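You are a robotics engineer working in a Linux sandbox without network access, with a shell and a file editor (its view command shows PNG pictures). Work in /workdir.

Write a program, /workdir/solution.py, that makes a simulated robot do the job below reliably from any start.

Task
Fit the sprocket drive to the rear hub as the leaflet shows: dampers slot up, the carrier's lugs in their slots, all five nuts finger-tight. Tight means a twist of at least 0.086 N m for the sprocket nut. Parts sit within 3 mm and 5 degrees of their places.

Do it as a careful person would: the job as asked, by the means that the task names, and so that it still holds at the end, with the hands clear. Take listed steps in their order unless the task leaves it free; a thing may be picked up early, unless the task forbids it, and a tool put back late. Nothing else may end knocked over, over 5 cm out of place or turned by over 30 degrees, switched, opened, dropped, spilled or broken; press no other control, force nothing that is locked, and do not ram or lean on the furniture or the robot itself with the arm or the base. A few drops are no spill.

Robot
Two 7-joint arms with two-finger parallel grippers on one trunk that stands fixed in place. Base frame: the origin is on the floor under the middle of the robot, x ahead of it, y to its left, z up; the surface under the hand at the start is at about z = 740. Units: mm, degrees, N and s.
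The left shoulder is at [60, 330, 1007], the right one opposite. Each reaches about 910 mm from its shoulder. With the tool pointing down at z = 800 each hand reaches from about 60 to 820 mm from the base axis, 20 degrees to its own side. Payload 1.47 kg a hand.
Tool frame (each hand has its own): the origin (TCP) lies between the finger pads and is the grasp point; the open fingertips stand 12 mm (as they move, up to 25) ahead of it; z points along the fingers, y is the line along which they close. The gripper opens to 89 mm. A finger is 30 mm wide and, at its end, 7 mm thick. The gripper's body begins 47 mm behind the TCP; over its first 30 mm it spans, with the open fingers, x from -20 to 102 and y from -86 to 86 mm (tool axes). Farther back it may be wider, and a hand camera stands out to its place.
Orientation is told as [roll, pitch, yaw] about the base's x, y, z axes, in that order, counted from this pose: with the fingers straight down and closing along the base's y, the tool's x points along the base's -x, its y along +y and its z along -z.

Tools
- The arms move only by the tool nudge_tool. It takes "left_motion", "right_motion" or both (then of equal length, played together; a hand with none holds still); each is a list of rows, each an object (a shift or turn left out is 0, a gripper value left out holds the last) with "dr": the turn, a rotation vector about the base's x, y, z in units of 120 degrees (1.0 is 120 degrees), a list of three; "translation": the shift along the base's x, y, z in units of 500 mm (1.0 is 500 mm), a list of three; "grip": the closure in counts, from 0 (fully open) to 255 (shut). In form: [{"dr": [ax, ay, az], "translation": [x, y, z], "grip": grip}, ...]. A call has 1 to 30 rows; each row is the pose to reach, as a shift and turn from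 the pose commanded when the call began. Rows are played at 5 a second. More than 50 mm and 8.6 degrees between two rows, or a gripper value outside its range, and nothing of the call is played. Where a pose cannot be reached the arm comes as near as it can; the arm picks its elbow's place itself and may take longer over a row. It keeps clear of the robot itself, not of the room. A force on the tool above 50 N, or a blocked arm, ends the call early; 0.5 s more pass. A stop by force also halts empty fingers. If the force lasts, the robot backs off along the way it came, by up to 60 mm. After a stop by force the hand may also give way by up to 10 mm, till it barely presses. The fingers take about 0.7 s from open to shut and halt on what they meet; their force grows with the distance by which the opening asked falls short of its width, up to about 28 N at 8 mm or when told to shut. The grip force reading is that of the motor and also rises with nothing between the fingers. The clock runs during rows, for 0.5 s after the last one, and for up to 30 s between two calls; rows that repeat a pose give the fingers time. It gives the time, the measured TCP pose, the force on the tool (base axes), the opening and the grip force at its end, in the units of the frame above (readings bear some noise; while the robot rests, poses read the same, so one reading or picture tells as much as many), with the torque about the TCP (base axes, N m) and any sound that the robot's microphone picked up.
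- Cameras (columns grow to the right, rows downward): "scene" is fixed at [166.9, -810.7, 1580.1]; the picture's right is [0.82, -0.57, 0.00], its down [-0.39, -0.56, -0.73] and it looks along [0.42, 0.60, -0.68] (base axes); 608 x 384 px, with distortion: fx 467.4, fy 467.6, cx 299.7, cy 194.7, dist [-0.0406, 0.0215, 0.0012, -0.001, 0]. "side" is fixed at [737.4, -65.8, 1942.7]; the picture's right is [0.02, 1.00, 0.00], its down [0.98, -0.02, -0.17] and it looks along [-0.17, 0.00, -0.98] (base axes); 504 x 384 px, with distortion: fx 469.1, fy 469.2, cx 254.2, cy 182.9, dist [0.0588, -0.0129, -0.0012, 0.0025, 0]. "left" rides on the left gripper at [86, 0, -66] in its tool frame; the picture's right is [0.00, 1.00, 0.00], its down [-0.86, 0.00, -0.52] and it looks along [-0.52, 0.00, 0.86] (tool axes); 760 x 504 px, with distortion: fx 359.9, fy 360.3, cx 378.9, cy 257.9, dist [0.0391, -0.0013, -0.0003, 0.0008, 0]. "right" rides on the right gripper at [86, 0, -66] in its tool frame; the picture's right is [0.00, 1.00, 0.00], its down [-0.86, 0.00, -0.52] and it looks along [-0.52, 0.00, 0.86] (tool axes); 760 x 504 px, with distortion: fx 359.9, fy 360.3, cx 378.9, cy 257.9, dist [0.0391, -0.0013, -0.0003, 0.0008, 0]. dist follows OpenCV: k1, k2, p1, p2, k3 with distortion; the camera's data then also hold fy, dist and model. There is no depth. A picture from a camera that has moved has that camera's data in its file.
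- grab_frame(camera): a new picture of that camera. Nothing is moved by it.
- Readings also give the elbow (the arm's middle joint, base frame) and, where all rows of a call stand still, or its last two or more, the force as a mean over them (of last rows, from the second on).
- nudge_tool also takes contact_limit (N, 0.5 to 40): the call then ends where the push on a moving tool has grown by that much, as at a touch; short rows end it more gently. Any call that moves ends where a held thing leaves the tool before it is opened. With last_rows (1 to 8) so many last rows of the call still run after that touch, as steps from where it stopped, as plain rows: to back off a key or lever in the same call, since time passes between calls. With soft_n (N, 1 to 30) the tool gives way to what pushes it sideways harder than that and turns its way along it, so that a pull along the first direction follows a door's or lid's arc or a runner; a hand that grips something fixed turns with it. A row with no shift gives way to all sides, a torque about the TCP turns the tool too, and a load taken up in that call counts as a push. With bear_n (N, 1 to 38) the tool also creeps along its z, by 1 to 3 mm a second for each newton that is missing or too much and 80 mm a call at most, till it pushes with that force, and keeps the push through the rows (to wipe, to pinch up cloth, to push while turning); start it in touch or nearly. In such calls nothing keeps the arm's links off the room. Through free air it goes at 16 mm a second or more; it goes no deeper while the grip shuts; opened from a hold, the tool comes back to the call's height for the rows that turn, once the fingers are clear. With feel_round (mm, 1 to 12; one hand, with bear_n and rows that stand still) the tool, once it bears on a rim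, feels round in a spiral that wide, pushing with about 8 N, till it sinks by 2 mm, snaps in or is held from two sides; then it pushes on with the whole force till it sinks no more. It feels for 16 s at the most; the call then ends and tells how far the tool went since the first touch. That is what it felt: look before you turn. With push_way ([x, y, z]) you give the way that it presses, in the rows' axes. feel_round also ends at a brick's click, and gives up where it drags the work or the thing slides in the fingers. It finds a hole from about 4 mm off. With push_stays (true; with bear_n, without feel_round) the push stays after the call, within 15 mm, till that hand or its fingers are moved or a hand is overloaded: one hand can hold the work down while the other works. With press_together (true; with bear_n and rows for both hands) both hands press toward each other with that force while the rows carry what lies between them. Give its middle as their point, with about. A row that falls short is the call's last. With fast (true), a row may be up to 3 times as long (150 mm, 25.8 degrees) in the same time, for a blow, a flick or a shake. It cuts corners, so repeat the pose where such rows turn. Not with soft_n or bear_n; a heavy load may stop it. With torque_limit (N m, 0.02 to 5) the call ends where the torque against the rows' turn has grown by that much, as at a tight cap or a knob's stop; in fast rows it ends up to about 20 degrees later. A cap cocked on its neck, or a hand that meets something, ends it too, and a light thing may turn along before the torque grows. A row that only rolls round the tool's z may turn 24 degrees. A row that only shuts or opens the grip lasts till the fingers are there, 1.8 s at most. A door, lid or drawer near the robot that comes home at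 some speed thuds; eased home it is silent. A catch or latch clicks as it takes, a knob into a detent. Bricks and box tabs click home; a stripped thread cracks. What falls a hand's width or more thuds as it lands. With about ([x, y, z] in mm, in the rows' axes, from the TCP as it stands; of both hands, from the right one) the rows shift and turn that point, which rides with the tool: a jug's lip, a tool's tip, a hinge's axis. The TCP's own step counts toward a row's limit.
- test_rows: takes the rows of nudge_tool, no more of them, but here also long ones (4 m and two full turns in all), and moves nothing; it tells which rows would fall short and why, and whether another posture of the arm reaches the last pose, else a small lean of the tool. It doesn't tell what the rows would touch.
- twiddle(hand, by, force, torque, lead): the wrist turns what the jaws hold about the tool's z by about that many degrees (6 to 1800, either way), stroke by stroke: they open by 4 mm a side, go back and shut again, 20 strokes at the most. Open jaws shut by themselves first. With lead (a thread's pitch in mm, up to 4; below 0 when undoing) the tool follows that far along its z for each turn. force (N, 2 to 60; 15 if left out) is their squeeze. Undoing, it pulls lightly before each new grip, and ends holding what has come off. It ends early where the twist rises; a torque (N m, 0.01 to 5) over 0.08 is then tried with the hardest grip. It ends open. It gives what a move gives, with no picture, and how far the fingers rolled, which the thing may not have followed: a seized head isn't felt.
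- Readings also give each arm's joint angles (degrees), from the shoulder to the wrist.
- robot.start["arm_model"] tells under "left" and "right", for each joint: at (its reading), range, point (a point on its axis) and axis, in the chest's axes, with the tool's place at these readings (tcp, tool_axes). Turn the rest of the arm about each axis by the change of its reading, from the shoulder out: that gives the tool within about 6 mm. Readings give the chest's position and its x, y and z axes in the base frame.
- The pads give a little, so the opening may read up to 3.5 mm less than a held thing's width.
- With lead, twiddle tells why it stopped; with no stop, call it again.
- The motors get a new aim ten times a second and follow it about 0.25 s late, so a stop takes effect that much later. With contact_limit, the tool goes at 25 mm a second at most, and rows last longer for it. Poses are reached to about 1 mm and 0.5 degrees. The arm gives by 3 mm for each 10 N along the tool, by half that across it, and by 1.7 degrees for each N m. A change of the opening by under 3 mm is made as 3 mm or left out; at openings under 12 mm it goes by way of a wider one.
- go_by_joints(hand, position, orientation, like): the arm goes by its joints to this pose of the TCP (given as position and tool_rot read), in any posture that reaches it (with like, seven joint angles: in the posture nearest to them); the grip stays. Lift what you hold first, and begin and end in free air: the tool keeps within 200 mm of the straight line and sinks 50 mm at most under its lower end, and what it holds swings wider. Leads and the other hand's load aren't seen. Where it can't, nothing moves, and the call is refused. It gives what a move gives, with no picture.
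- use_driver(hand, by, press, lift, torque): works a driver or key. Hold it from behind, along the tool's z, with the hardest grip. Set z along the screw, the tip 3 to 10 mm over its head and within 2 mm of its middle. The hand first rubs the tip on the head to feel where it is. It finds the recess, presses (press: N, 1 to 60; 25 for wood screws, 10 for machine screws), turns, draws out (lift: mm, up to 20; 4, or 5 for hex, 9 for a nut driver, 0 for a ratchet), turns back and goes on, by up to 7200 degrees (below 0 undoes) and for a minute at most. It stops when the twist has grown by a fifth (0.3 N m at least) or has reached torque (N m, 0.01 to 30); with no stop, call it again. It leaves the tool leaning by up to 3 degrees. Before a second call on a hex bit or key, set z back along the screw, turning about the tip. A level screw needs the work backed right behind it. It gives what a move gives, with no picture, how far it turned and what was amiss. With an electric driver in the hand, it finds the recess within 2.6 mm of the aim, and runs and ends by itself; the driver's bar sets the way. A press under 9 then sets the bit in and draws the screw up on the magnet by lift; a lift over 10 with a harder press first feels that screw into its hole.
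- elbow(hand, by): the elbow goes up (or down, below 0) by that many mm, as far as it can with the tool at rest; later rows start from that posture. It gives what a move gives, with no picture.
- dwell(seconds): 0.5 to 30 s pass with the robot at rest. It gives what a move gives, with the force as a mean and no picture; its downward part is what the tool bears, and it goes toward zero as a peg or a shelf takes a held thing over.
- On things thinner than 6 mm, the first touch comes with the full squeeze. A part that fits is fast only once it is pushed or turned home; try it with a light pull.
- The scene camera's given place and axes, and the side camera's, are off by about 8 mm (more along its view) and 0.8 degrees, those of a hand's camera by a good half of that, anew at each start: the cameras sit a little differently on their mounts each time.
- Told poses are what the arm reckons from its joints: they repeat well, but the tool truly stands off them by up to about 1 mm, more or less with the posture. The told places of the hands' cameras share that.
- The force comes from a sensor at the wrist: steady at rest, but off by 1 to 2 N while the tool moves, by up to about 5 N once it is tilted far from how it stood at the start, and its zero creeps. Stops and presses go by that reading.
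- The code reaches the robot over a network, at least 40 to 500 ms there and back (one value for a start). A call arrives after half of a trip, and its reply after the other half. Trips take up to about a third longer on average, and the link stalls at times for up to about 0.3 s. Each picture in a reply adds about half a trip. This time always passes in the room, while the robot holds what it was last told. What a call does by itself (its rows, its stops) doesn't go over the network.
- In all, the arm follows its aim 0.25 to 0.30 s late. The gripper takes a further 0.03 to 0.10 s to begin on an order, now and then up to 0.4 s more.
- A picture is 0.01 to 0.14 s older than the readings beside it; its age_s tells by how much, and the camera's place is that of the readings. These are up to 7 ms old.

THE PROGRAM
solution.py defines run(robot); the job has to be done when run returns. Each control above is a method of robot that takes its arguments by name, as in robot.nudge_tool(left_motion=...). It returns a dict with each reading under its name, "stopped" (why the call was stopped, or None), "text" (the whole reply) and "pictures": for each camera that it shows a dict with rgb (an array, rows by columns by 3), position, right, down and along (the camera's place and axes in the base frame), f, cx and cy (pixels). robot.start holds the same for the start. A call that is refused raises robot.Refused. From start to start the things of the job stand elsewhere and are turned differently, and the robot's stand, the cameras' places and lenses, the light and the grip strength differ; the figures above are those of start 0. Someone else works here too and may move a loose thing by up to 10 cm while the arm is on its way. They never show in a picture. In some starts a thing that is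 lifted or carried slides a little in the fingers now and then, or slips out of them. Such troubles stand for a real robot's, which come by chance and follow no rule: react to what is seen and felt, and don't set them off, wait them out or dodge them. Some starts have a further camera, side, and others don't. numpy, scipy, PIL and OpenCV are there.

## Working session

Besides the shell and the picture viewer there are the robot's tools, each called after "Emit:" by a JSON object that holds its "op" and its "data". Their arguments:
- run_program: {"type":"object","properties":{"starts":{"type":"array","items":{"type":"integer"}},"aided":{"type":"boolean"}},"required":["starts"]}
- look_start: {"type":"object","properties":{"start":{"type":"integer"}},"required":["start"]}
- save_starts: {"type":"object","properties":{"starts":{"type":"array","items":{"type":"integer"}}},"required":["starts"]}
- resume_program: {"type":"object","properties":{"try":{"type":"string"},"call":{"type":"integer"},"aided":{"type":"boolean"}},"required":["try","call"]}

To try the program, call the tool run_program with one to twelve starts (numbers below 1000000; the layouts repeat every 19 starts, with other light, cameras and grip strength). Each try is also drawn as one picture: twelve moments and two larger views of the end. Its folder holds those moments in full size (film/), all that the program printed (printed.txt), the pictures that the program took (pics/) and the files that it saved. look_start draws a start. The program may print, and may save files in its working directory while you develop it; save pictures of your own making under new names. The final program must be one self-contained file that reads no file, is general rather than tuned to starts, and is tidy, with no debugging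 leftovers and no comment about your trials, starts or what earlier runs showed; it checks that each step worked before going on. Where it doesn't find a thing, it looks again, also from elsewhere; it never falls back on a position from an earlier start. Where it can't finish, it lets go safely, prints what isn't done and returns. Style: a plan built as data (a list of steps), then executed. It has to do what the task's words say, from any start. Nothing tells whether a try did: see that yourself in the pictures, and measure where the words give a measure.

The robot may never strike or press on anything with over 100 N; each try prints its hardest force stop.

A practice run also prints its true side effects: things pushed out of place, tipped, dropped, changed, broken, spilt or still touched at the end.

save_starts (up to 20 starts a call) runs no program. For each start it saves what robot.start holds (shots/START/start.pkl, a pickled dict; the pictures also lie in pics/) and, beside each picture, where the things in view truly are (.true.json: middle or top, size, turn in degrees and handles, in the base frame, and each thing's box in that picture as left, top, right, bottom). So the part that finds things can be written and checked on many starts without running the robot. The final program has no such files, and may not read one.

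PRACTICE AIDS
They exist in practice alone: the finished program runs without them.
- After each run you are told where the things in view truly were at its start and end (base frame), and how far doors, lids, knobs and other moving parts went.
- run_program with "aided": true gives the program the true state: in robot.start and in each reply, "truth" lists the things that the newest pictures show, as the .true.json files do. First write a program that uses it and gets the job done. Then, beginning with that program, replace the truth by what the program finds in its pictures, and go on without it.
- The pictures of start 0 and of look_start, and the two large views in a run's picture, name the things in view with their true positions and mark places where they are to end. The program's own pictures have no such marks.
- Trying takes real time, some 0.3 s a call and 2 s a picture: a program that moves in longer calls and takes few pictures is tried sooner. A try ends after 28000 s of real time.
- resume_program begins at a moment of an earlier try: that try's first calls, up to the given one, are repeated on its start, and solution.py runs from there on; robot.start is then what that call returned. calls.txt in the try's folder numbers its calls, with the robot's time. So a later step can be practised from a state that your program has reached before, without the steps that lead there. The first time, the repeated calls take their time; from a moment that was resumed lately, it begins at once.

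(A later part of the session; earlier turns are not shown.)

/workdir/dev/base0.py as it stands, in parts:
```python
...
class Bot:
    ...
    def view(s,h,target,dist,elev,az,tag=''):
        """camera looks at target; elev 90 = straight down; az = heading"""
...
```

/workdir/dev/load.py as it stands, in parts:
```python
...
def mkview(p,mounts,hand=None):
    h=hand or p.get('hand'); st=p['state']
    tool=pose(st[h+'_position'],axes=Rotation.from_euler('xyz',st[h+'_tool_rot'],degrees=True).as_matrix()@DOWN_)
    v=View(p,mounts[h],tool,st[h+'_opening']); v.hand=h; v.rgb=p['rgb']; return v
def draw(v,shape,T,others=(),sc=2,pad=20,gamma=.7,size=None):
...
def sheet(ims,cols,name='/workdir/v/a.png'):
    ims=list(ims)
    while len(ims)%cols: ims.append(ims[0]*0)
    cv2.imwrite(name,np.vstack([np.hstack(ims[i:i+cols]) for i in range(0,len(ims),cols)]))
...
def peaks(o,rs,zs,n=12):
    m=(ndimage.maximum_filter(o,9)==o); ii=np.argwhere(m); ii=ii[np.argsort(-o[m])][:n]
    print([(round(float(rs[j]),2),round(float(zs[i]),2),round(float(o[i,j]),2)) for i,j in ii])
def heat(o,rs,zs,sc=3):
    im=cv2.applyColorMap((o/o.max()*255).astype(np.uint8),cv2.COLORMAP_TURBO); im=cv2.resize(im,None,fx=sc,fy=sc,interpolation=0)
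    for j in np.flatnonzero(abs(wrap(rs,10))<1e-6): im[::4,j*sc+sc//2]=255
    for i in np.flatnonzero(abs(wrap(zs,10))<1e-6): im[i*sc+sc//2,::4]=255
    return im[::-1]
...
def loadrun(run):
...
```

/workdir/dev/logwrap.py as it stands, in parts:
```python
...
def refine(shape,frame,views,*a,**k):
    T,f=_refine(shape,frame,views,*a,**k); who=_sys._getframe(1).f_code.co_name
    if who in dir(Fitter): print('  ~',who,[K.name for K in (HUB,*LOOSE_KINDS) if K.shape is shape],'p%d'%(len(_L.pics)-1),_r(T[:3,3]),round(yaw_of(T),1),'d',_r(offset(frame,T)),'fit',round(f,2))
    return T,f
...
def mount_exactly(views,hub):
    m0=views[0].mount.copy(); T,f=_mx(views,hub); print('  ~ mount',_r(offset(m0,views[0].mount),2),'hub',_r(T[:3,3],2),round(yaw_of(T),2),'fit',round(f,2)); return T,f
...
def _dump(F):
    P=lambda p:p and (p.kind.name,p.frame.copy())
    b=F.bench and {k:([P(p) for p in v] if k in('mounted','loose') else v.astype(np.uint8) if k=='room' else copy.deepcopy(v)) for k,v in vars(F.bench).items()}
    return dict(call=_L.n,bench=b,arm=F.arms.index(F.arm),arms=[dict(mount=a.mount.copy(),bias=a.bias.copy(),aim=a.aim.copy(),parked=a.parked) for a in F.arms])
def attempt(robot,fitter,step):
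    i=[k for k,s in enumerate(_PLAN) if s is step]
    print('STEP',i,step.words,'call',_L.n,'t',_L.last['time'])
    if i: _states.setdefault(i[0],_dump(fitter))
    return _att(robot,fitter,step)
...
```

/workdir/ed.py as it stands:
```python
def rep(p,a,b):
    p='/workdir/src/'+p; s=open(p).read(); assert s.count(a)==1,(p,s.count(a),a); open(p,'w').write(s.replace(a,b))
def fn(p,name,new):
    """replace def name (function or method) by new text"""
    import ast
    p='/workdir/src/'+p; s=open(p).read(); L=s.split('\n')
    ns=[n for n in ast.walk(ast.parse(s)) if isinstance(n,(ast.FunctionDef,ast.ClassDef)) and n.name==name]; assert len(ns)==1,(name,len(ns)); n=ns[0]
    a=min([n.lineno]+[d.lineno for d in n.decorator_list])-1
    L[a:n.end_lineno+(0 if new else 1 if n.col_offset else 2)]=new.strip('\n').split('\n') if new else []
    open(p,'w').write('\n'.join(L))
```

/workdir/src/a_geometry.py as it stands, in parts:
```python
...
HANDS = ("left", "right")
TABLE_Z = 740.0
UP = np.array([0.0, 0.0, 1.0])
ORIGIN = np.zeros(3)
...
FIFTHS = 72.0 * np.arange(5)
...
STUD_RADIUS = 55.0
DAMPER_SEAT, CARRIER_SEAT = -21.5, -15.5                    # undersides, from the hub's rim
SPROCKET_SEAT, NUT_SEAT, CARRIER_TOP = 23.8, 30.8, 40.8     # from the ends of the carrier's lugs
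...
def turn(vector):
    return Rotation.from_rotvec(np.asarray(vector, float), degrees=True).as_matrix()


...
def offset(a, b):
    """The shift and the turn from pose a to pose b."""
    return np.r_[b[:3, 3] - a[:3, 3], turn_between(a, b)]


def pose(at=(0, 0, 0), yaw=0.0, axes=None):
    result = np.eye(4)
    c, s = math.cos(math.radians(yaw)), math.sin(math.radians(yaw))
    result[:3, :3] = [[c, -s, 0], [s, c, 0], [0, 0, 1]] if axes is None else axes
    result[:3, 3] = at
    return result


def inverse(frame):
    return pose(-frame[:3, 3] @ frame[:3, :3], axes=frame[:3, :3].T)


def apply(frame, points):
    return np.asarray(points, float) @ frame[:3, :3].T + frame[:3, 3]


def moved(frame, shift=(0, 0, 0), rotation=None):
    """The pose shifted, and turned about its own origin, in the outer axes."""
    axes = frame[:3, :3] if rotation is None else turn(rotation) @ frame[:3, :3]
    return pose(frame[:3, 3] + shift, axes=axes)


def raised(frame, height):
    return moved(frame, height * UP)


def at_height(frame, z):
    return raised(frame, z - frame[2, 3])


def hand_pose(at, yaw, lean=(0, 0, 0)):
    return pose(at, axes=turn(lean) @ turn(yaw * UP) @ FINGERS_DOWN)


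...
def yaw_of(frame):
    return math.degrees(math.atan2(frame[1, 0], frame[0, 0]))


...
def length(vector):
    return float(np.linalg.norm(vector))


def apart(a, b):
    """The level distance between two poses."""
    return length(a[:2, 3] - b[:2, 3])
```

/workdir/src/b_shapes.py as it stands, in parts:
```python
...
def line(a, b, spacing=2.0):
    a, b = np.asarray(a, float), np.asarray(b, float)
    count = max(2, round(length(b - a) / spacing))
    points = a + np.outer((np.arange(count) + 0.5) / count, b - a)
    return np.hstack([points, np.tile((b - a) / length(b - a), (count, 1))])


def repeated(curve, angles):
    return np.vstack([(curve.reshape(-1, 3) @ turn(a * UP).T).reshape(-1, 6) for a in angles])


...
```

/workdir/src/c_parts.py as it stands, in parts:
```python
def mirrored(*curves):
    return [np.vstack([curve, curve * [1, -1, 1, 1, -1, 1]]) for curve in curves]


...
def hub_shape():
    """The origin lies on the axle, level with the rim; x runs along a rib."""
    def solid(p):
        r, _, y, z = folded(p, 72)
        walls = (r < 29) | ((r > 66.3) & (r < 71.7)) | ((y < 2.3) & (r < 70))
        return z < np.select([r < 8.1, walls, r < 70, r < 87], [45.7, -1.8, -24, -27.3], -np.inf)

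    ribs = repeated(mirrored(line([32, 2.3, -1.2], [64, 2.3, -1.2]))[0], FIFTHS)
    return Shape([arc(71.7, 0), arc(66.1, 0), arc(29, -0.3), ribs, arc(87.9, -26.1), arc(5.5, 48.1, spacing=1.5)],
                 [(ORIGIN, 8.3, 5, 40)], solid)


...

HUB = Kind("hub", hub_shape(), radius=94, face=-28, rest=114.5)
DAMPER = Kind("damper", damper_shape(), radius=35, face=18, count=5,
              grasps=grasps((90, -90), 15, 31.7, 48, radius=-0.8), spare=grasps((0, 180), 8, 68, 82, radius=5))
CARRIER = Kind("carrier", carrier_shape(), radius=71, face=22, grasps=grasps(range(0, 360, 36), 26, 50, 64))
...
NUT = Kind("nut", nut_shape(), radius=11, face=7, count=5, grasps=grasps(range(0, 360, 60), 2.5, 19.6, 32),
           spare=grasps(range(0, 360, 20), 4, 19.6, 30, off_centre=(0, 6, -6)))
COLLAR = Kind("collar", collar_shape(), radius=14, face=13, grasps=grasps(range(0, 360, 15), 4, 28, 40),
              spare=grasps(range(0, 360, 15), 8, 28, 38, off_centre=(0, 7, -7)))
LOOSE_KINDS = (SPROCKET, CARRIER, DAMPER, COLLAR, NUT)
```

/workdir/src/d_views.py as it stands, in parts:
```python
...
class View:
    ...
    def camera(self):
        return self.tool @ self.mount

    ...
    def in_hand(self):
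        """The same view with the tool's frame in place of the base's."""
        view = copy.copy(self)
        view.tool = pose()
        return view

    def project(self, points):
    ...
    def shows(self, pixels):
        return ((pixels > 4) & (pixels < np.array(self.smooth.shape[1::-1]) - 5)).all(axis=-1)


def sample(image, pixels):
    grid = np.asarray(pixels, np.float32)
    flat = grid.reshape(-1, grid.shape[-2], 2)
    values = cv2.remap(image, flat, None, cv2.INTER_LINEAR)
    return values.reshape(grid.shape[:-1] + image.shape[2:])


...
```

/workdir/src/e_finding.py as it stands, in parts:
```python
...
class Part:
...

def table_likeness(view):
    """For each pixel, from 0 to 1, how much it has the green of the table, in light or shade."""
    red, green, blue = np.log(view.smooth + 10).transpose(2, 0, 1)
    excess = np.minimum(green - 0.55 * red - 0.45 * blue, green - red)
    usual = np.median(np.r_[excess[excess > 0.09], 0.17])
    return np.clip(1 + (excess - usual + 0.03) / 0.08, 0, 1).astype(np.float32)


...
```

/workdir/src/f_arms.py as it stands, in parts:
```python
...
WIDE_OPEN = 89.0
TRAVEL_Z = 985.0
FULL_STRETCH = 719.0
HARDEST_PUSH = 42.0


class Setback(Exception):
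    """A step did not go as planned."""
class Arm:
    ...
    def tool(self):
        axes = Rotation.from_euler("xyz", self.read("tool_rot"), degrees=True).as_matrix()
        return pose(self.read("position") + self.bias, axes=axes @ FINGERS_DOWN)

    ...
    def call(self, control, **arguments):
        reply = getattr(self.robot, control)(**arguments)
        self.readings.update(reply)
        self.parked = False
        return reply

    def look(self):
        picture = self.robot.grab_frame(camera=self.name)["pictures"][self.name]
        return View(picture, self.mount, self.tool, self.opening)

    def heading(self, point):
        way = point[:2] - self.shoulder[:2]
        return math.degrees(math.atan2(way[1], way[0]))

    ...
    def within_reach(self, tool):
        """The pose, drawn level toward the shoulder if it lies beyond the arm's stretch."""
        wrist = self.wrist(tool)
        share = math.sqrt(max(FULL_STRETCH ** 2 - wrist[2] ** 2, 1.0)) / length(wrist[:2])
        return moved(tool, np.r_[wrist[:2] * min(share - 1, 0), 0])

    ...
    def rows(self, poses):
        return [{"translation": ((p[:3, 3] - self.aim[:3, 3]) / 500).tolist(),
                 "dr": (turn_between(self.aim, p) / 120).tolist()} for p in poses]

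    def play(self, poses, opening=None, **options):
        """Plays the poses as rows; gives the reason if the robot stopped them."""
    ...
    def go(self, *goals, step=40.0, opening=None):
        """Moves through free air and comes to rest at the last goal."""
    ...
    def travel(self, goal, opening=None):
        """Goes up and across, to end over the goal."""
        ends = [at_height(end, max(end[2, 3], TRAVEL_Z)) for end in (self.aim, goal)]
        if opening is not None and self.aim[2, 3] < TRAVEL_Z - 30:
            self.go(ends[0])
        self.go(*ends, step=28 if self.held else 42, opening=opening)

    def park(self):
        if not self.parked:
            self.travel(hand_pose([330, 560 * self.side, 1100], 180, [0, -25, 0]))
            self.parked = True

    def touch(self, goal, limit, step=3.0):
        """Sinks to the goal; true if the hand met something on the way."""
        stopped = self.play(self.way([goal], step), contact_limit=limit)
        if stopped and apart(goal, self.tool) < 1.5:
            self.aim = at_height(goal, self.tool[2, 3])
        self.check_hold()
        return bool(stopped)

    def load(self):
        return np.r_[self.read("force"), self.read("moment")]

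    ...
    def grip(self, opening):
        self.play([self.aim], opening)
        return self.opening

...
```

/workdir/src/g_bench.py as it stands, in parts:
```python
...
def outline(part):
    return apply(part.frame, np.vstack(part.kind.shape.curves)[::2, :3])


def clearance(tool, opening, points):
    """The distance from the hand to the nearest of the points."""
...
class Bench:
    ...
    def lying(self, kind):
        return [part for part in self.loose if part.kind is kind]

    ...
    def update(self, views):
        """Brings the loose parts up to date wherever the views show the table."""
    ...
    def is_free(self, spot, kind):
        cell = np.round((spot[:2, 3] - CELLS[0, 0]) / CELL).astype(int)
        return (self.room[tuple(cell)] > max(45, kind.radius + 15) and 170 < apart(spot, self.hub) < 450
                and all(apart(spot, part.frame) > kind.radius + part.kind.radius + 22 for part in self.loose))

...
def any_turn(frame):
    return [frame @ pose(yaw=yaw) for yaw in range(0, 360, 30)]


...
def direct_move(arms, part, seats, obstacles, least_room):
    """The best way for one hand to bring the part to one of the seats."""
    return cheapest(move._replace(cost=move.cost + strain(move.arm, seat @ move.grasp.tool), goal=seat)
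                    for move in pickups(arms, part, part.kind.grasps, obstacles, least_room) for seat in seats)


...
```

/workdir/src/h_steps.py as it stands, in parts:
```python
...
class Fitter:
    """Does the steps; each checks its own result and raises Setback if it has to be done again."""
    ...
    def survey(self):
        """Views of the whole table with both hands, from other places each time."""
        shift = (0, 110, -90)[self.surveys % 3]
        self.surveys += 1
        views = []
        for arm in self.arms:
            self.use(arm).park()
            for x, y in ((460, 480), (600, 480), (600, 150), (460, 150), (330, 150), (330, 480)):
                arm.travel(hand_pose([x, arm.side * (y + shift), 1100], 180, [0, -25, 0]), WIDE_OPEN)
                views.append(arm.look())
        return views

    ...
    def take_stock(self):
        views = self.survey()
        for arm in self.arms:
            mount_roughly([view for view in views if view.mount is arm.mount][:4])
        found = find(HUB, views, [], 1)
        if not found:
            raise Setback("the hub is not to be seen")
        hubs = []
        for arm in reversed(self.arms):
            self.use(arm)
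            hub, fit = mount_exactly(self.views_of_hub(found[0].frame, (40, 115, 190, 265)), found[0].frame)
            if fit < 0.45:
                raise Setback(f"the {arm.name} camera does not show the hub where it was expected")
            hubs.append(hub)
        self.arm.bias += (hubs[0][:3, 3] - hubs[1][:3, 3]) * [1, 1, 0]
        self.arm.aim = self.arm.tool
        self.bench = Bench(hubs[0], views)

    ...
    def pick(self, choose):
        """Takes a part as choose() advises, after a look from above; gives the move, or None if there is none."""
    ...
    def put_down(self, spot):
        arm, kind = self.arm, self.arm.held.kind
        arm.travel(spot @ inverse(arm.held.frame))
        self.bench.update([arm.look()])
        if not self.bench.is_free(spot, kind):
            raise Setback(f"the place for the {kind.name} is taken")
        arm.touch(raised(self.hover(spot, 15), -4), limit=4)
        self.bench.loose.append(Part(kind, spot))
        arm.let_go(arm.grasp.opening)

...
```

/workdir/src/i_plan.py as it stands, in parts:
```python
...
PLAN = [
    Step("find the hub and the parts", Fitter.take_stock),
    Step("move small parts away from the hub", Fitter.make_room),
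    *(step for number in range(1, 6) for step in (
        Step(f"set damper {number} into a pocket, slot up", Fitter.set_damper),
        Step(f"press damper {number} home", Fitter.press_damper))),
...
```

```bash
cd /workdir
cd dev; cat >> load.py <<'E'
def runviews(run):
    """lazy views of a logged run with its calibrated mounts; also the saved states"""
    import gzip
    P=loadrun(run+'/'); S=pickle.load(gzip.open(f'/workdir/runs/{run}/states.pkl')); A=S[max(S)]['arms']; M={h:a['mount'] for h,a in zip(HANDS,A)}
    def get(i):
        v=mkview(P[i],M); v.tool[:3,3]+=A[HANDS.index(v.hand)]['bias']; v.truth=P[i]['truth']; return v
    return get,S,P
KINDS={k.name:k for k in (HUB,*LOOSE_KINDS)}
E
cat > t12.py <<'E'
from load import *
import re
ims=[]
ys=np.arange(-6,6.01,.25); zs=np.arange(-5,2.1,.25); O=np.zeros((len(zs),len(ys)))
for s,c in ((1,(500,100)),(12,(450,100)),(2,(500,150)),(5,(500,-50)),(7,(550,200))):
    get,S,P=runviews(f'014_start{s}'); H=pose([*c,854.7],18)
    for i in range(12,20):
        v=get(i); g=np.log(v.smooth+15)
        for k in FIFTHS:
            T=H@pose(yaw=k)
            for j,z in enumerate(zs):
                Q=np.stack(np.broadcast_arrays(np.arange(34,62,2.)[None],ys[:,None],z),-1); uv=v.project(apply(T,Q)); t=v.project(apply(T,Q+[.5,0,0]))-uv
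                n=t[...,::-1]*[1,-1]; n/=np.linalg.norm(n,axis=-1,keepdims=True)
                d=np.linalg.norm(sample(g,uv+.6*n)-sample(g,uv-.6*n),axis=-1); O[j]+=(d/(d+.15)).mean(1)
    if len(ims)<2: ims.append(draw(get(13),HUB.shape,H,size=500,pad=-20))
peaks(O/200,ys,zs,4); h=heat(O,ys,zs,10); ims.append(cv2.resize(h,(500,500))); sheet(ims,3)
out={}
for s in (1,2,3,5,7,12):
    get,S,P=runviews(f'014_start{s}')
    for l in open(f'../runs/014_start{s}/printed.txt'):
        m=re.match(r"  ~ hover \['(\w+)'\] p(\d+) (\[.*?\]) (\S+) d (\[.*?\]) fit (\S+)",l)
        if m:
            d=np.array(eval(m[5])); v=get(int(m[2]))
            if v.tool[2,2]>-.999: continue
            T=pose(np.array(eval(m[3]))-d[:3],axes=turn((float(m[4])-d[5])*UP)@np.diag([1.,-1,-1]))
            T2,f=refine(KINDS[m[1]].shape,T,[v.in_hand()],(4,.3,0,.3,4,1),(),(9,7,5,4,3,2.5)); out.setdefault(m[1],[]).append([*offset(T,T2)[[0,4]],f])
for k,a in out.items(): print(k,np.percentile(a,[0,10,50,90,100],axis=0).T.round(2).tolist())
E
python3 t12.py
```

```text
[(1.5, -0.5, 0.6), (-1.75, -0.75, 0.58), (0.25, -5.0, 0.44)]
damper [[-2.48, -0.77, -0.06, 0.31, 3.25], [-0.95, -0.12, 0.33, 0.94, 3.53], [0.28, 0.56, 0.66, 0.75, 0.78]]
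carrier [[-0.42, -0.38, -0.21, -0.06, -0.05], [-0.27, -0.22, -0.11, 0.11, 0.13], [0.66, 0.68, 0.75, 0.85, 0.89]]
sprocket [[0.18, 0.25, 0.62, 1.06, 1.16], [-0.37, -0.26, -0.0, 0.15, 0.2], [0.67, 0.67, 0.69, 0.72, 0.73]]
nut [[-1.1, -0.86, -0.37, 0.21, 1.07], [-2.06, -1.61, -0.91, 1.7, 2.08], [0.55, 0.64, 0.83, 0.91, 0.93]]
collar [[-0.9, -0.71, -0.33, -0.01, 0.18], [-1.8, -1.29, 0.0, 0.92, 1.43], [0.45, 0.48, 0.56, 0.59, 0.6]]
```

View /workdir/v/a.png

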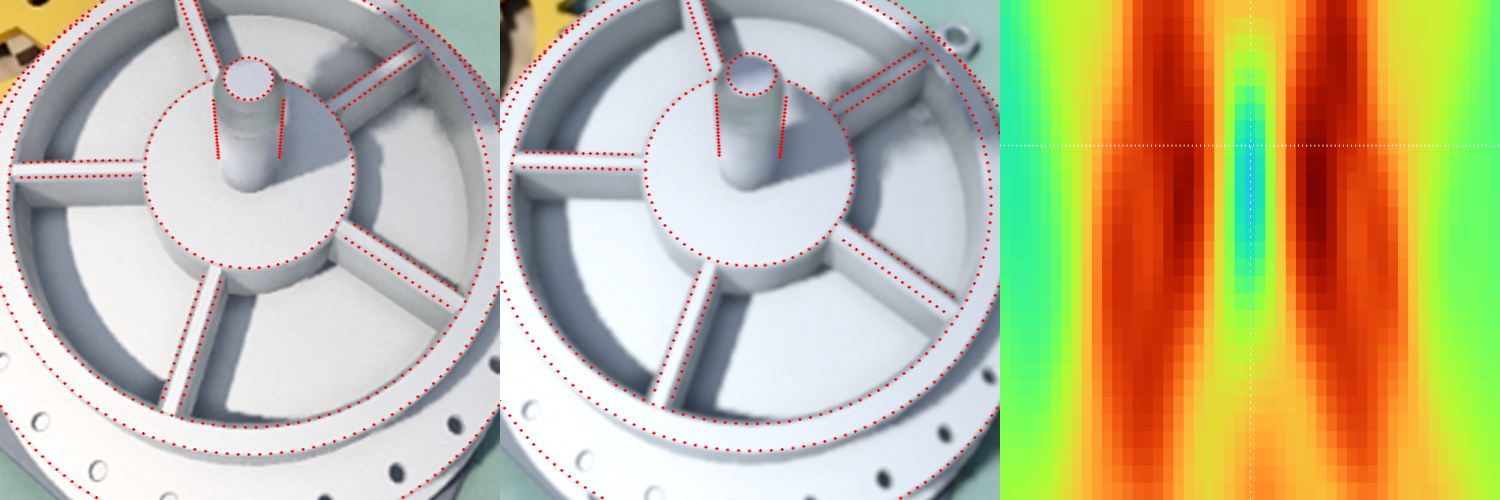

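```bash
cd /workdir; python3 - <<'E'
from ed import *
rep('c_parts.py','''    ribs = repeated(mirrored(line([32, 2.3, -1.2], [64, 2.3, -1.2]))[0], FIFTHS)
''','''    rib = mirrored(line([32, 1.5, -0.3], [64, 1.5, -0.3], 3), line([32, 3.1, -2], [64, 3.1, -2], 3))
    ribs = repeated(np.vstack(rib), FIFTHS)
''')
rep('c_parts.py','rest=114.5','rest=114.7')
rep('a_geometry.py','-21.5, -15.5  ','-21.7, -15.8  ')
A='f_arms.py'
fn(A,'park','''
    def park(self):
        """Takes the hand out of the other's way, and the arm into a posture far from its joints' ends."""
        if not self.parked:
            place = np.array([400.0, 560.0 * self.side, 1100.0])
            self.play(self.way([at_height(self.aim, max(self.aim[2, 3], TRAVEL_Z)), hand_pose(place, 180)]))
            self.call("go_by_joints", hand=self.name, position=place.tolist(), orientation=[0, 0, 180], like=POSTURE)
            self.aim, self.parked = self.tool, True

    def can_follow(self, *goals):
        """Whether the arm, from its present posture, reaches each goal from above."""
        overs = [at_height(goal, TRAVEL_Z) for goal in goals]
        way = self.way([stop for over, goal in zip(overs, goals) for stop in (over, goal, over)][:-1], 250, 45)
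        return "fall short" not in self.robot.test_rows(**{f"{self.name}_motion": self.rows(way)})["text"]
''')
rep(A,'HARDEST_PUSH = 42.0\n','HARDEST_PUSH = 42.0\nPOSTURE = [-85, 45, 70, 115, -45, 70, 0]\n')
H='h_steps.py'
rep(H,'''            for x, y in ((460, 480), (600, 480), (600, 150), (460, 150), (330, 150), (330, 480)):
                arm.travel(hand_pose([x, arm.side * (y + shift), 1100], 180, [0, -25, 0]), WIDE_OPEN)
''','''            for x, y, lean in ((360, 480, 0), (500, 480, 15), (600, 480, 25), (600, 150, 25), (500, 150, 15),
                               (360, 150, 0)):
                arm.travel(hand_pose([x, arm.side * (y + shift), 1100], 180, [0, -lean, 0]), WIDE_OPEN)
''')
rep(H,'if view.mount is arm.mount][:4]','if view.mount is arm.mount][1:5]')
fn(H,'hover','''
    def carry(self, goal):
        """Takes the held part to the tool's goal, no higher than it must, so that a slip does little harm."""
        arm, held, hub, obstacles = self.arm, self.arm.held, self.bench.hub, self.bench.obstacles()

        def clear_height(tool):
            near = obstacles[np.linalg.norm(obstacles[:, :2] - tool[:2, 3], axis=1) < 260]
            rim = outline(Part(held.kind, tool @ held.frame))
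            under = near[np.linalg.norm(near[:, :2] - rim[:, :2].mean(axis=0), axis=1) < held.kind.radius + 20]
            tool = raised(tool, under[:, 2].max(initial=TABLE_Z + 18) + 12 - held.lowest(tool))
            while tool[2, 3] < TRAVEL_Z and clearance(arm.within_reach(tool), arm.grasp.width, near) < 12:
                tool = raised(tool, 10)
            return tool[2, 3]

        level = at_height(goal, arm.aim[2, 3])
        share = min(1.0, 230 / max(apart(arm.aim, goal), 1.0)) if apart(goal, hub) < HUB.radius else 0.0
        turned = moved(level, share * (arm.aim[:3, 3] - level[:3, 3]))
        turned = moved(turned, rotation=(arm.heading(turned[:3, 3]) - arm.heading(goal[:3, 3])) * UP)
        way = [arm.aim, *arm.way([turned, level], step=28, swing=7.9)]
        heights = ndimage.maximum_filter1d([clear_height(tool) for tool in way], 3)
        heights = np.minimum(np.maximum.accumulate(heights), np.maximum.accumulate(heights[::-1])[::-1])
        arm.go(*map(at_height, way, heights), goal, step=30)

    def hover(self, seat, height):
        """Brings the held part over its seat and looks how it lies in the hand; gives the tool's pose at the seat."""
        arm, held = self.arm, self.arm.held
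        self.carry(raised(seat, height) @ inverse(held.frame))
        refine(held.kind.shape, held.frame, [arm.look().in_hand()], (4, 0.3, 0, 0.3, 4, 1), (), (9, 7, 5, 4, 3, 2.5))
        tool = seat @ inverse(held.frame)
        arm.go(raised(tool, height - 3), step=3)
        return tool
''')
rep(H,'''        arm.travel(spot @ inverse(arm.held.frame))
        self.bench.update([arm.look()])
        if not self.bench.is_free(spot, kind):
            raise Setback(f"the place for the {kind.name} is taken")
''','')
rep('e_finding.py','''

def table_likeness''','''
    def lowest(self, outer):
        rim = np.vstack(self.kind.shape.curves)[:, :3]
        return apply(outer @ self.frame, np.vstack([rim, ORIGIN]))[:, 2].min()


def table_likeness''')
E
cat > dev/e9.py <<'E'
def run(robot):
    F=Fitter(robot); attempt(robot,F,PLAN[0]); _states[1]=_dump(F); b=F.bench; rng=np.random.default_rng(int(abs(robot.start['left_position'][0])*10))
    todo=[p for k in (CARRIER,DAMPER,COLLAR,NUT) for p in b.lying(k)]; seats=any_turn(raised(b.hub,20))
    for p0 in todo:
        def choose():
            c=[p for p in b.lying(p0.kind) if apart(p.frame,p0.frame)<15]
            return c and direct_move(F.arms,c[0],seats,b.obstacles(c[0]),8) or None
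        try:
            m=F.pick(choose)
            if not m: continue
            a=F.arm; h=rng.choice([40,100,160]); d=(b.hub[:3,3]-a.aim[:3,3])*[1,1,0]; d*=25/length(d)
            a.go(raised(a.aim,h-20)); T=a.aim; a.held=None
            a.play([moved(T,d*k) for k in (1,2)] if rng.random()<.5 else [raised(T,25*k) for k in (1,2)],a.grasp.width+6)
            a.travel(a.aim,89); a.look()
            t=min([t for t in _L.pics[-1]['truth'] if p0.kind.name in t['name']],key=lambda t:length(T[:2,3]+d[:2]-t['centre'][:2]),default=None)
            print('   DROP',p0.kind.name,h,t and (round(length(T[:2,3]-t['centre'][:2])),t['tilt'],t['foot_top_z'],t['centre'][2]))
        except Setback as e:
            print('   DROP setback',e); F.arm.held=None; F.arm.grip(89); F.arm.travel(F.arm.aim)
    F.survey()
E
./mk.sh dev/e9.py; cd dev; python3 - <<'E'
from load import *
for s in (1,12,2,5,7):
    get,S,P=runviews(f'014_start{s}'); H=S[1]['bench']['mounted'][0][1]
    for r in (range(12,16),range(16,20)):
        T,f=mount_exactly([get(i) for i in r],H); print(T[:3,3].round(1),round(yaw_of(H),1),round(yaw_of(T),2),round(f,2),end=' | ')
    print()
E
```

```text
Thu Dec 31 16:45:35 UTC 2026
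[499.8 100.2 854.7] 19.0 18.04 0.83 | [499.8 100.2 854.9] 19.0 18.0 0.77 | 
[450.3  99.7 854.2] 17.0 17.91 0.75 | [450.3  99.7 854.9] 17.0 17.94 0.75 | 
[500.3 149.8 855.2] 17.0 17.98 0.86 | [500.3 149.9 854.6] 17.0 18.07 0.73 | 
[500.1 -50.2 854.9] 18.9 17.94 0.86 | [500.1 -50.2 854.7] 18.9 17.97 0.82 | 
[550.  199.9 854.6] 17.2 18.05 0.81 | [550.  199.9 854.6] 17.2 18.13 0.73 | 
```

Emit:
{"op": "run_program", "data": {"starts": [20,28,30,33], "aided": true}}

```text
start 20: the program ran to its end; ended at 361 s after 214 calls; force stops 0; side effects: none; picture: runs/017_start20/film.png
truly, at the start (base frame, mm): rubber damper middle [372.0, 270.0, 751.0], turned 20.0 degrees; rubber damper middle [652.0, 566.0, 751.0], turned 37.0 degrees; rubber damper middle [353.0, 398.0, 751.0], turned -124.0 degrees; rubber damper middle [461.0, 504.0, 751.0], turned 16.0 degrees; rubber damper middle [746.0, 445.0, 751.0], turned -143.0 degrees; sprocket carrier middle [566.0, 303.0, 760.0], turned 131.0 degrees; rear sprocket middle [451.0, -103.0, 761.0], turned -95.0 degrees; axle collar middle [345.0, 542.0, 748.0], turned 107.0 degrees; sprocket nut middle [489.0, -334.0, 746.0], turned 10.0 degrees; sprocket nut middle [316.0, -329.0, 746.0], turned -22.0 degrees; sprocket nut middle [498.0, -257.0, 746.0], turned 113.0 degrees; sprocket nut middle [312.0, 80.0, 746.0], turned -57.0 degrees; sprocket nut middle [310.0, -104.0, 746.0], turned -93.0 degrees; sprocket rest middle [451.0, -103.0, 749.0], turned -95.0 degrees
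truly, at the end (base frame, mm): rubber damper middle [352.0, 336.0, 751.0], turned 20.0 degrees; rubber damper middle [762.0, 651.0, 751.0], turned -142.0 degrees; rubber damper middle [353.0, 398.0, 751.0], turned -124.0 degrees; rubber damper middle [506.0, 517.0, 751.0], turned -171.0 degrees; rubber damper middle [746.0, 445.0, 751.0], turned -143.0 degrees; sprocket carrier middle [565.0, 301.0, 760.0], turned 135.0 degrees; rear sprocket middle [451.0, -103.0, 761.0], turned -95.0 degrees; axle collar middle [341.0, 545.0, 754.0], turned 29.0 degrees; sprocket nut middle [489.0, -334.0, 746.0], turned 12.0 degrees; sprocket nut middle [314.0, -328.0, 746.0], turned -21.0 degrees; sprocket nut middle [499.0, -253.0, 746.0], turned 115.0 degrees; sprocket nut middle [321.0, 81.0, 746.0], turned -54.0 degrees; sprocket nut middle [309.0, -106.0, 746.0], turned -92.0 degrees; sprocket rest middle [451.0, -103.0, 749.0], turned -95.0 degrees

start 28: the program ran to its end; ended at 452 s after 249 calls; force stops 0; side effects: hub damper2 on the floor; picture: runs/017_start28/film.png
truly, at the start (base frame, mm): rubber damper middle [575.0, 403.0, 751.0], turned -137.0 degrees; rubber damper middle [373.0, 235.0, 751.0], turned 152.0 degrees; rubber damper middle [276.0, 106.0, 751.0], turned -140.0 degrees; rubber damper middle [370.0, 345.0, 751.0], turned 102.0 degrees; rubber damper middle [276.0, 400.0, 751.0], turned -101.0 degrees; sprocket carrier middle [519.0, 260.0, 760.0], turned 12.0 degrees; rear sprocket middle [487.0, -311.0, 761.0], turned -93.0 degrees; axle collar middle [266.0, 254.0, 748.0], turned 35.0 degrees; sprocket nut middle [392.0, -169.0, 746.0], turned -161.0 degrees; sprocket nut middle [577.0, -106.0, 746.0],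 turned -60.0 degrees; sprocket nut middle [313.0, -233.0, 746.0], turned 0.0 degrees; sprocket nut middle [357.0, -467.0, 746.0], turned -171.0 degrees; sprocket nut middle [334.0, -304.0, 746.0], turned 81.0 degrees; sprocket rest middle [487.0, -311.0, 749.0], turned -93.0 degrees
truly, at the end (base frame, mm): rubber damper middle [572.0, 381.0, 751.0], turned 10.0 degrees; rubber damper middle [380.0, 231.0, 751.0], turned 152.0 degrees; rubber damper middle [145.0, 88.0, 39.0], turned -88.0 degrees; rubber damper middle [337.0, 433.0, 751.0], turned 150.0 degrees; rubber damper middle [272.0, 382.0, 756.0], turned -101.0 degrees; sprocket carrier middle [527.0, 263.0, 760.0], turned 10.0 degrees; rear sprocket middle [487.0, -311.0, 761.0], turned -93.0 degrees; axle collar middle [266.0, 254.0, 748.0], turned 38.0 degrees; sprocket nut middle [391.0, -174.0, 746.0], turned -150.0 degrees; sprocket nut middle [576.0, -105.0, 746.0], turned -59.0 degrees; sprocket nut middle [312.0, -234.0, 746.0], turned -2.0 degrees; sprocket nut middle [356.0, -466.0, 746.0], turned -169.0 degrees; sprocket nut middle [329.0, -321.0, 746.0], turned 81.0 degrees; sprocket rest middle [487.0, -311.0, 749.0], turned -93.0 degrees

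start 30: the program ran to its end; ended at 399 s after 236 calls; force stops 0; side effects: hub damper2 on the floor; picture: runs/017_start30/film.png
truly, at the start (base frame, mm): rubber damper middle [308.0, 315.0, 751.0], turned 45.0 degrees; rubber damper middle [456.0, 511.0, 751.0], turned 93.0 degrees; rubber damper middle [347.0, 207.0, 751.0], turned -159.0 degrees; rubber damper middle [352.0, 455.0, 751.0], turned 68.0 degrees; rubber damper middle [411.0, 680.0, 751.0], turned -44.0 degrees; sprocket carrier middle [517.0, 369.0, 760.0], turned 25.0 degrees; rear sprocket middle [533.0, -138.0, 761.0], turned -89.0 degrees; axle collar middle [666.0, 259.0, 748.0], turned -97.0 degrees; sprocket nut middle [416.0, -36.0, 746.0], turned 107.0 degrees; sprocket nut middle [314.0, 101.0, 746.0], turned -109.0 degrees; sprocket nut middle [443.0, -300.0, 746.0], turned 144.0 degrees; sprocket nut middle [649.0, 32.0, 746.0], turned -158.0 degrees; sprocket nut middle [317.0, -14.0, 746.0], turned 102.0 degrees
truly, at the end (base frame, mm):

start 33: the program ran to its end; ended at 332 s after 215 calls; force stops 0; side effects: none; picture: runs/017_start33/film.png
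truly, at the start (base frame, mm): rubber damper middle [556.0, 608.0, 751.0], turned 130.0 degrees; rubber damper middle [343.0, 435.0, 751.0], turned -150.0 degrees; rubber damper middle [331.0, 681.0, 751.0], turned 10.0 degrees; rubber damper middle [654.0, 714.0, 751.0], turned -53.0 degrees; rubber damper middle [381.0, 595.0, 751.0], turned -100.0 degrees; sprocket carrier middle [553.0, 442.0, 760.0], turned -48.0 degrees; rear sprocket middle [537.0, -80.0, 761.0], turned -97.0 degrees; axle collar middle [320.0, 304.0, 748.0], turned 124.0 degrees; sprocket nut middle [367.0, 102.0, 746.0], turned -113.0 degrees; sprocket nut middle [335.0, -26.0, 746.0], turned -29.0 degrees; sprocket nut middle [356.0, -279.0, 746.0], turned -97.0 degrees; sprocket nut middle [452.0, -225.0, 746.0], turned -6.0 degrees; sprocket nut middle [562.0, 71.0, 746.0], turned 30.0 degrees
truly, at the end (base frame, mm): rubber damper middle [549.0, 636.0, 751.0], turned 38.0 degrees; rubber damper middle [395.0, 338.0, 756.0], turned 54.0 degrees; rubber damper middle [480.0, 608.0, 751.0], turned 111.0 degrees; rubber damper middle [654.0, 714.0, 751.0], turned -53.0 degrees; rubber damper middle [381.0, 588.0, 751.0], turned -102.0 degrees; sprocket carrier middle [551.0, 441.0, 760.0], turned -48.0 degrees; rear sprocket middle [537.0, -80.0, 761.0], turned -97.0 degrees; axle collar middle [366.0, 270.0, 748.0], turned 123.0 degrees; sprocket nut middle [375.0, 105.0, 746.0], turned -109.0 degrees; sprocket nut middle [341.0, -20.0, 746.0], turned -29.0 degrees; sprocket nut middle [354.0, -280.0, 746.0], turned -97.0 degrees; sprocket nut middle [452.0, -225.0, 746.0], turned -5.0 degrees; sprocket nut middle [562.0, 71.0, 746.0], turned 30.0 degrees; sprocket rest middle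 [537.0, -80.0, 749.0], turned -97.0 degrees
```

```bash
cd /workdir; grep -h -E 'DROP|Error|Refused' runs/017*/printed.txt | sed 's/\.0//g; s/, /,/g; s/   DROP //' | sort | paste -sd';'; grep -h '~ mount' runs/017*/printed.txt | sed 's/.*hub//' | paste -sd' '
```

```text
carrier 100 (4,0,[740,781],760);carrier 160 (3,0,[740,781],760);carrier 40 (10,0,[740,781],760);carrier 40 (2,0,[740,781],760);collar 100 (5,90,[738,770],754);collar 40 (1,0,[740,756],748);damper 100 (105,0,[740,762],751);damper 100 (115,0,[740,762],751);damper 100 (118,0,[740,762],751);damper 100 (204,90,[740,773],756);damper 100 (23,180,[740,761],751);damper 100 (29,0,[740,762],751);damper 160 (102,106,[2,75],38);damper 160 (110,90,[740,773],757);damper 160 (114,0,[740,762],751);damper 160 (154,180,[740,761],751);damper 160 (88,90,[740,773],756);damper 40 (19,90,[740,773],756);damper 40 (46,180,[740,761],751);damper 40 (7,0,[740,762],751);damper 40 (9,0,[740,762],751);nut 100 (1,0,[740,751],746);nut 100 (1,0,[740,751],746);nut 100 (5,0,[740,751],746);nut 100 (8,0,[740,751],746);nut 100 None;nut 100 None;nut 100 None;nut 100 None;nut 160 (0,0,[740,751],746);nut 160 (18,0,[740,751],746);nut 160 (2,0,[740,751],746);nut 160 (4,0,[740,751],746);nut 160 (8,0,[740,751],746);nut 40 (1,0,[740,751],746);nut 40 (1,0,[740,751],746);nut 40 (2,0,[740,751],746);nut 40 (3,0,[740,751],746);nut 40 (9,0,[740,751],746);nut 40 None;setback the collar is no longer between the fingers
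 [499.79, 100.02, 854.5] 18.06 fit 0.78  [499.99, 99.96, 854.5] 18.02 fit 0.83  [449.45, 0.34, 854.4] 18.06 fit 0.83  [450.54, 0.08, 854.68] 18.0 fit 0.83  [500.62, 149.41, 854.67] 17.95 fit 0.82  [500.23, 150.12, 854.83] 18.03 fit 0.83  [500.28, 199.84, 855.34] 18.03 fit 0.73  [499.97, 200.24, 854.98] 18.07 fit 0.84
```

```bash
cd /workdir; cd dev; cat > t13.py <<'E'
from load import *
ims=[]
for s in (20,28,30,33):
    get,S,P=runviews(f'017_start{s}'); n=len(P); th={}
    for i in range(n-12,n):
        for t in P[i]['truth']:
            if ('damper' in t['name'] or 'collar' in t['name']) and t['centre'][2]>700: th[tuple(t['centre'])]=t
    V=[get(i) for i in range(n-12,n)]; up=0
    for c,t in th.items():
        if t['tilt']==0:
            up+=1
            if up>1 or s>28: continue
        for v in sorted([v for v in V if v.shows(v.project(np.array(c))) and v.project(np.array(c))[1]<330],key=lambda v:length(v.camera[:3,3]-c))[:2]:
            q=v.project(np.array(c)); sc=2.4; M=np.array([[sc,0,90-q[0]*sc],[0,sc,90-q[1]*sc]])
            im=cv2.warpAffine(((v.rgb[:,:,::-1]/255.)**.6*255).astype(np.uint8),M,(180,180),flags=cv2.INTER_CUBIC); cv2.putText(im,f"{s} {t['tilt']}",(3,14),0,.5,(0,0,255)); ims.append(im)
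sheet(ims,8)
E
python3 t13.py
```

```text
(no output)
```

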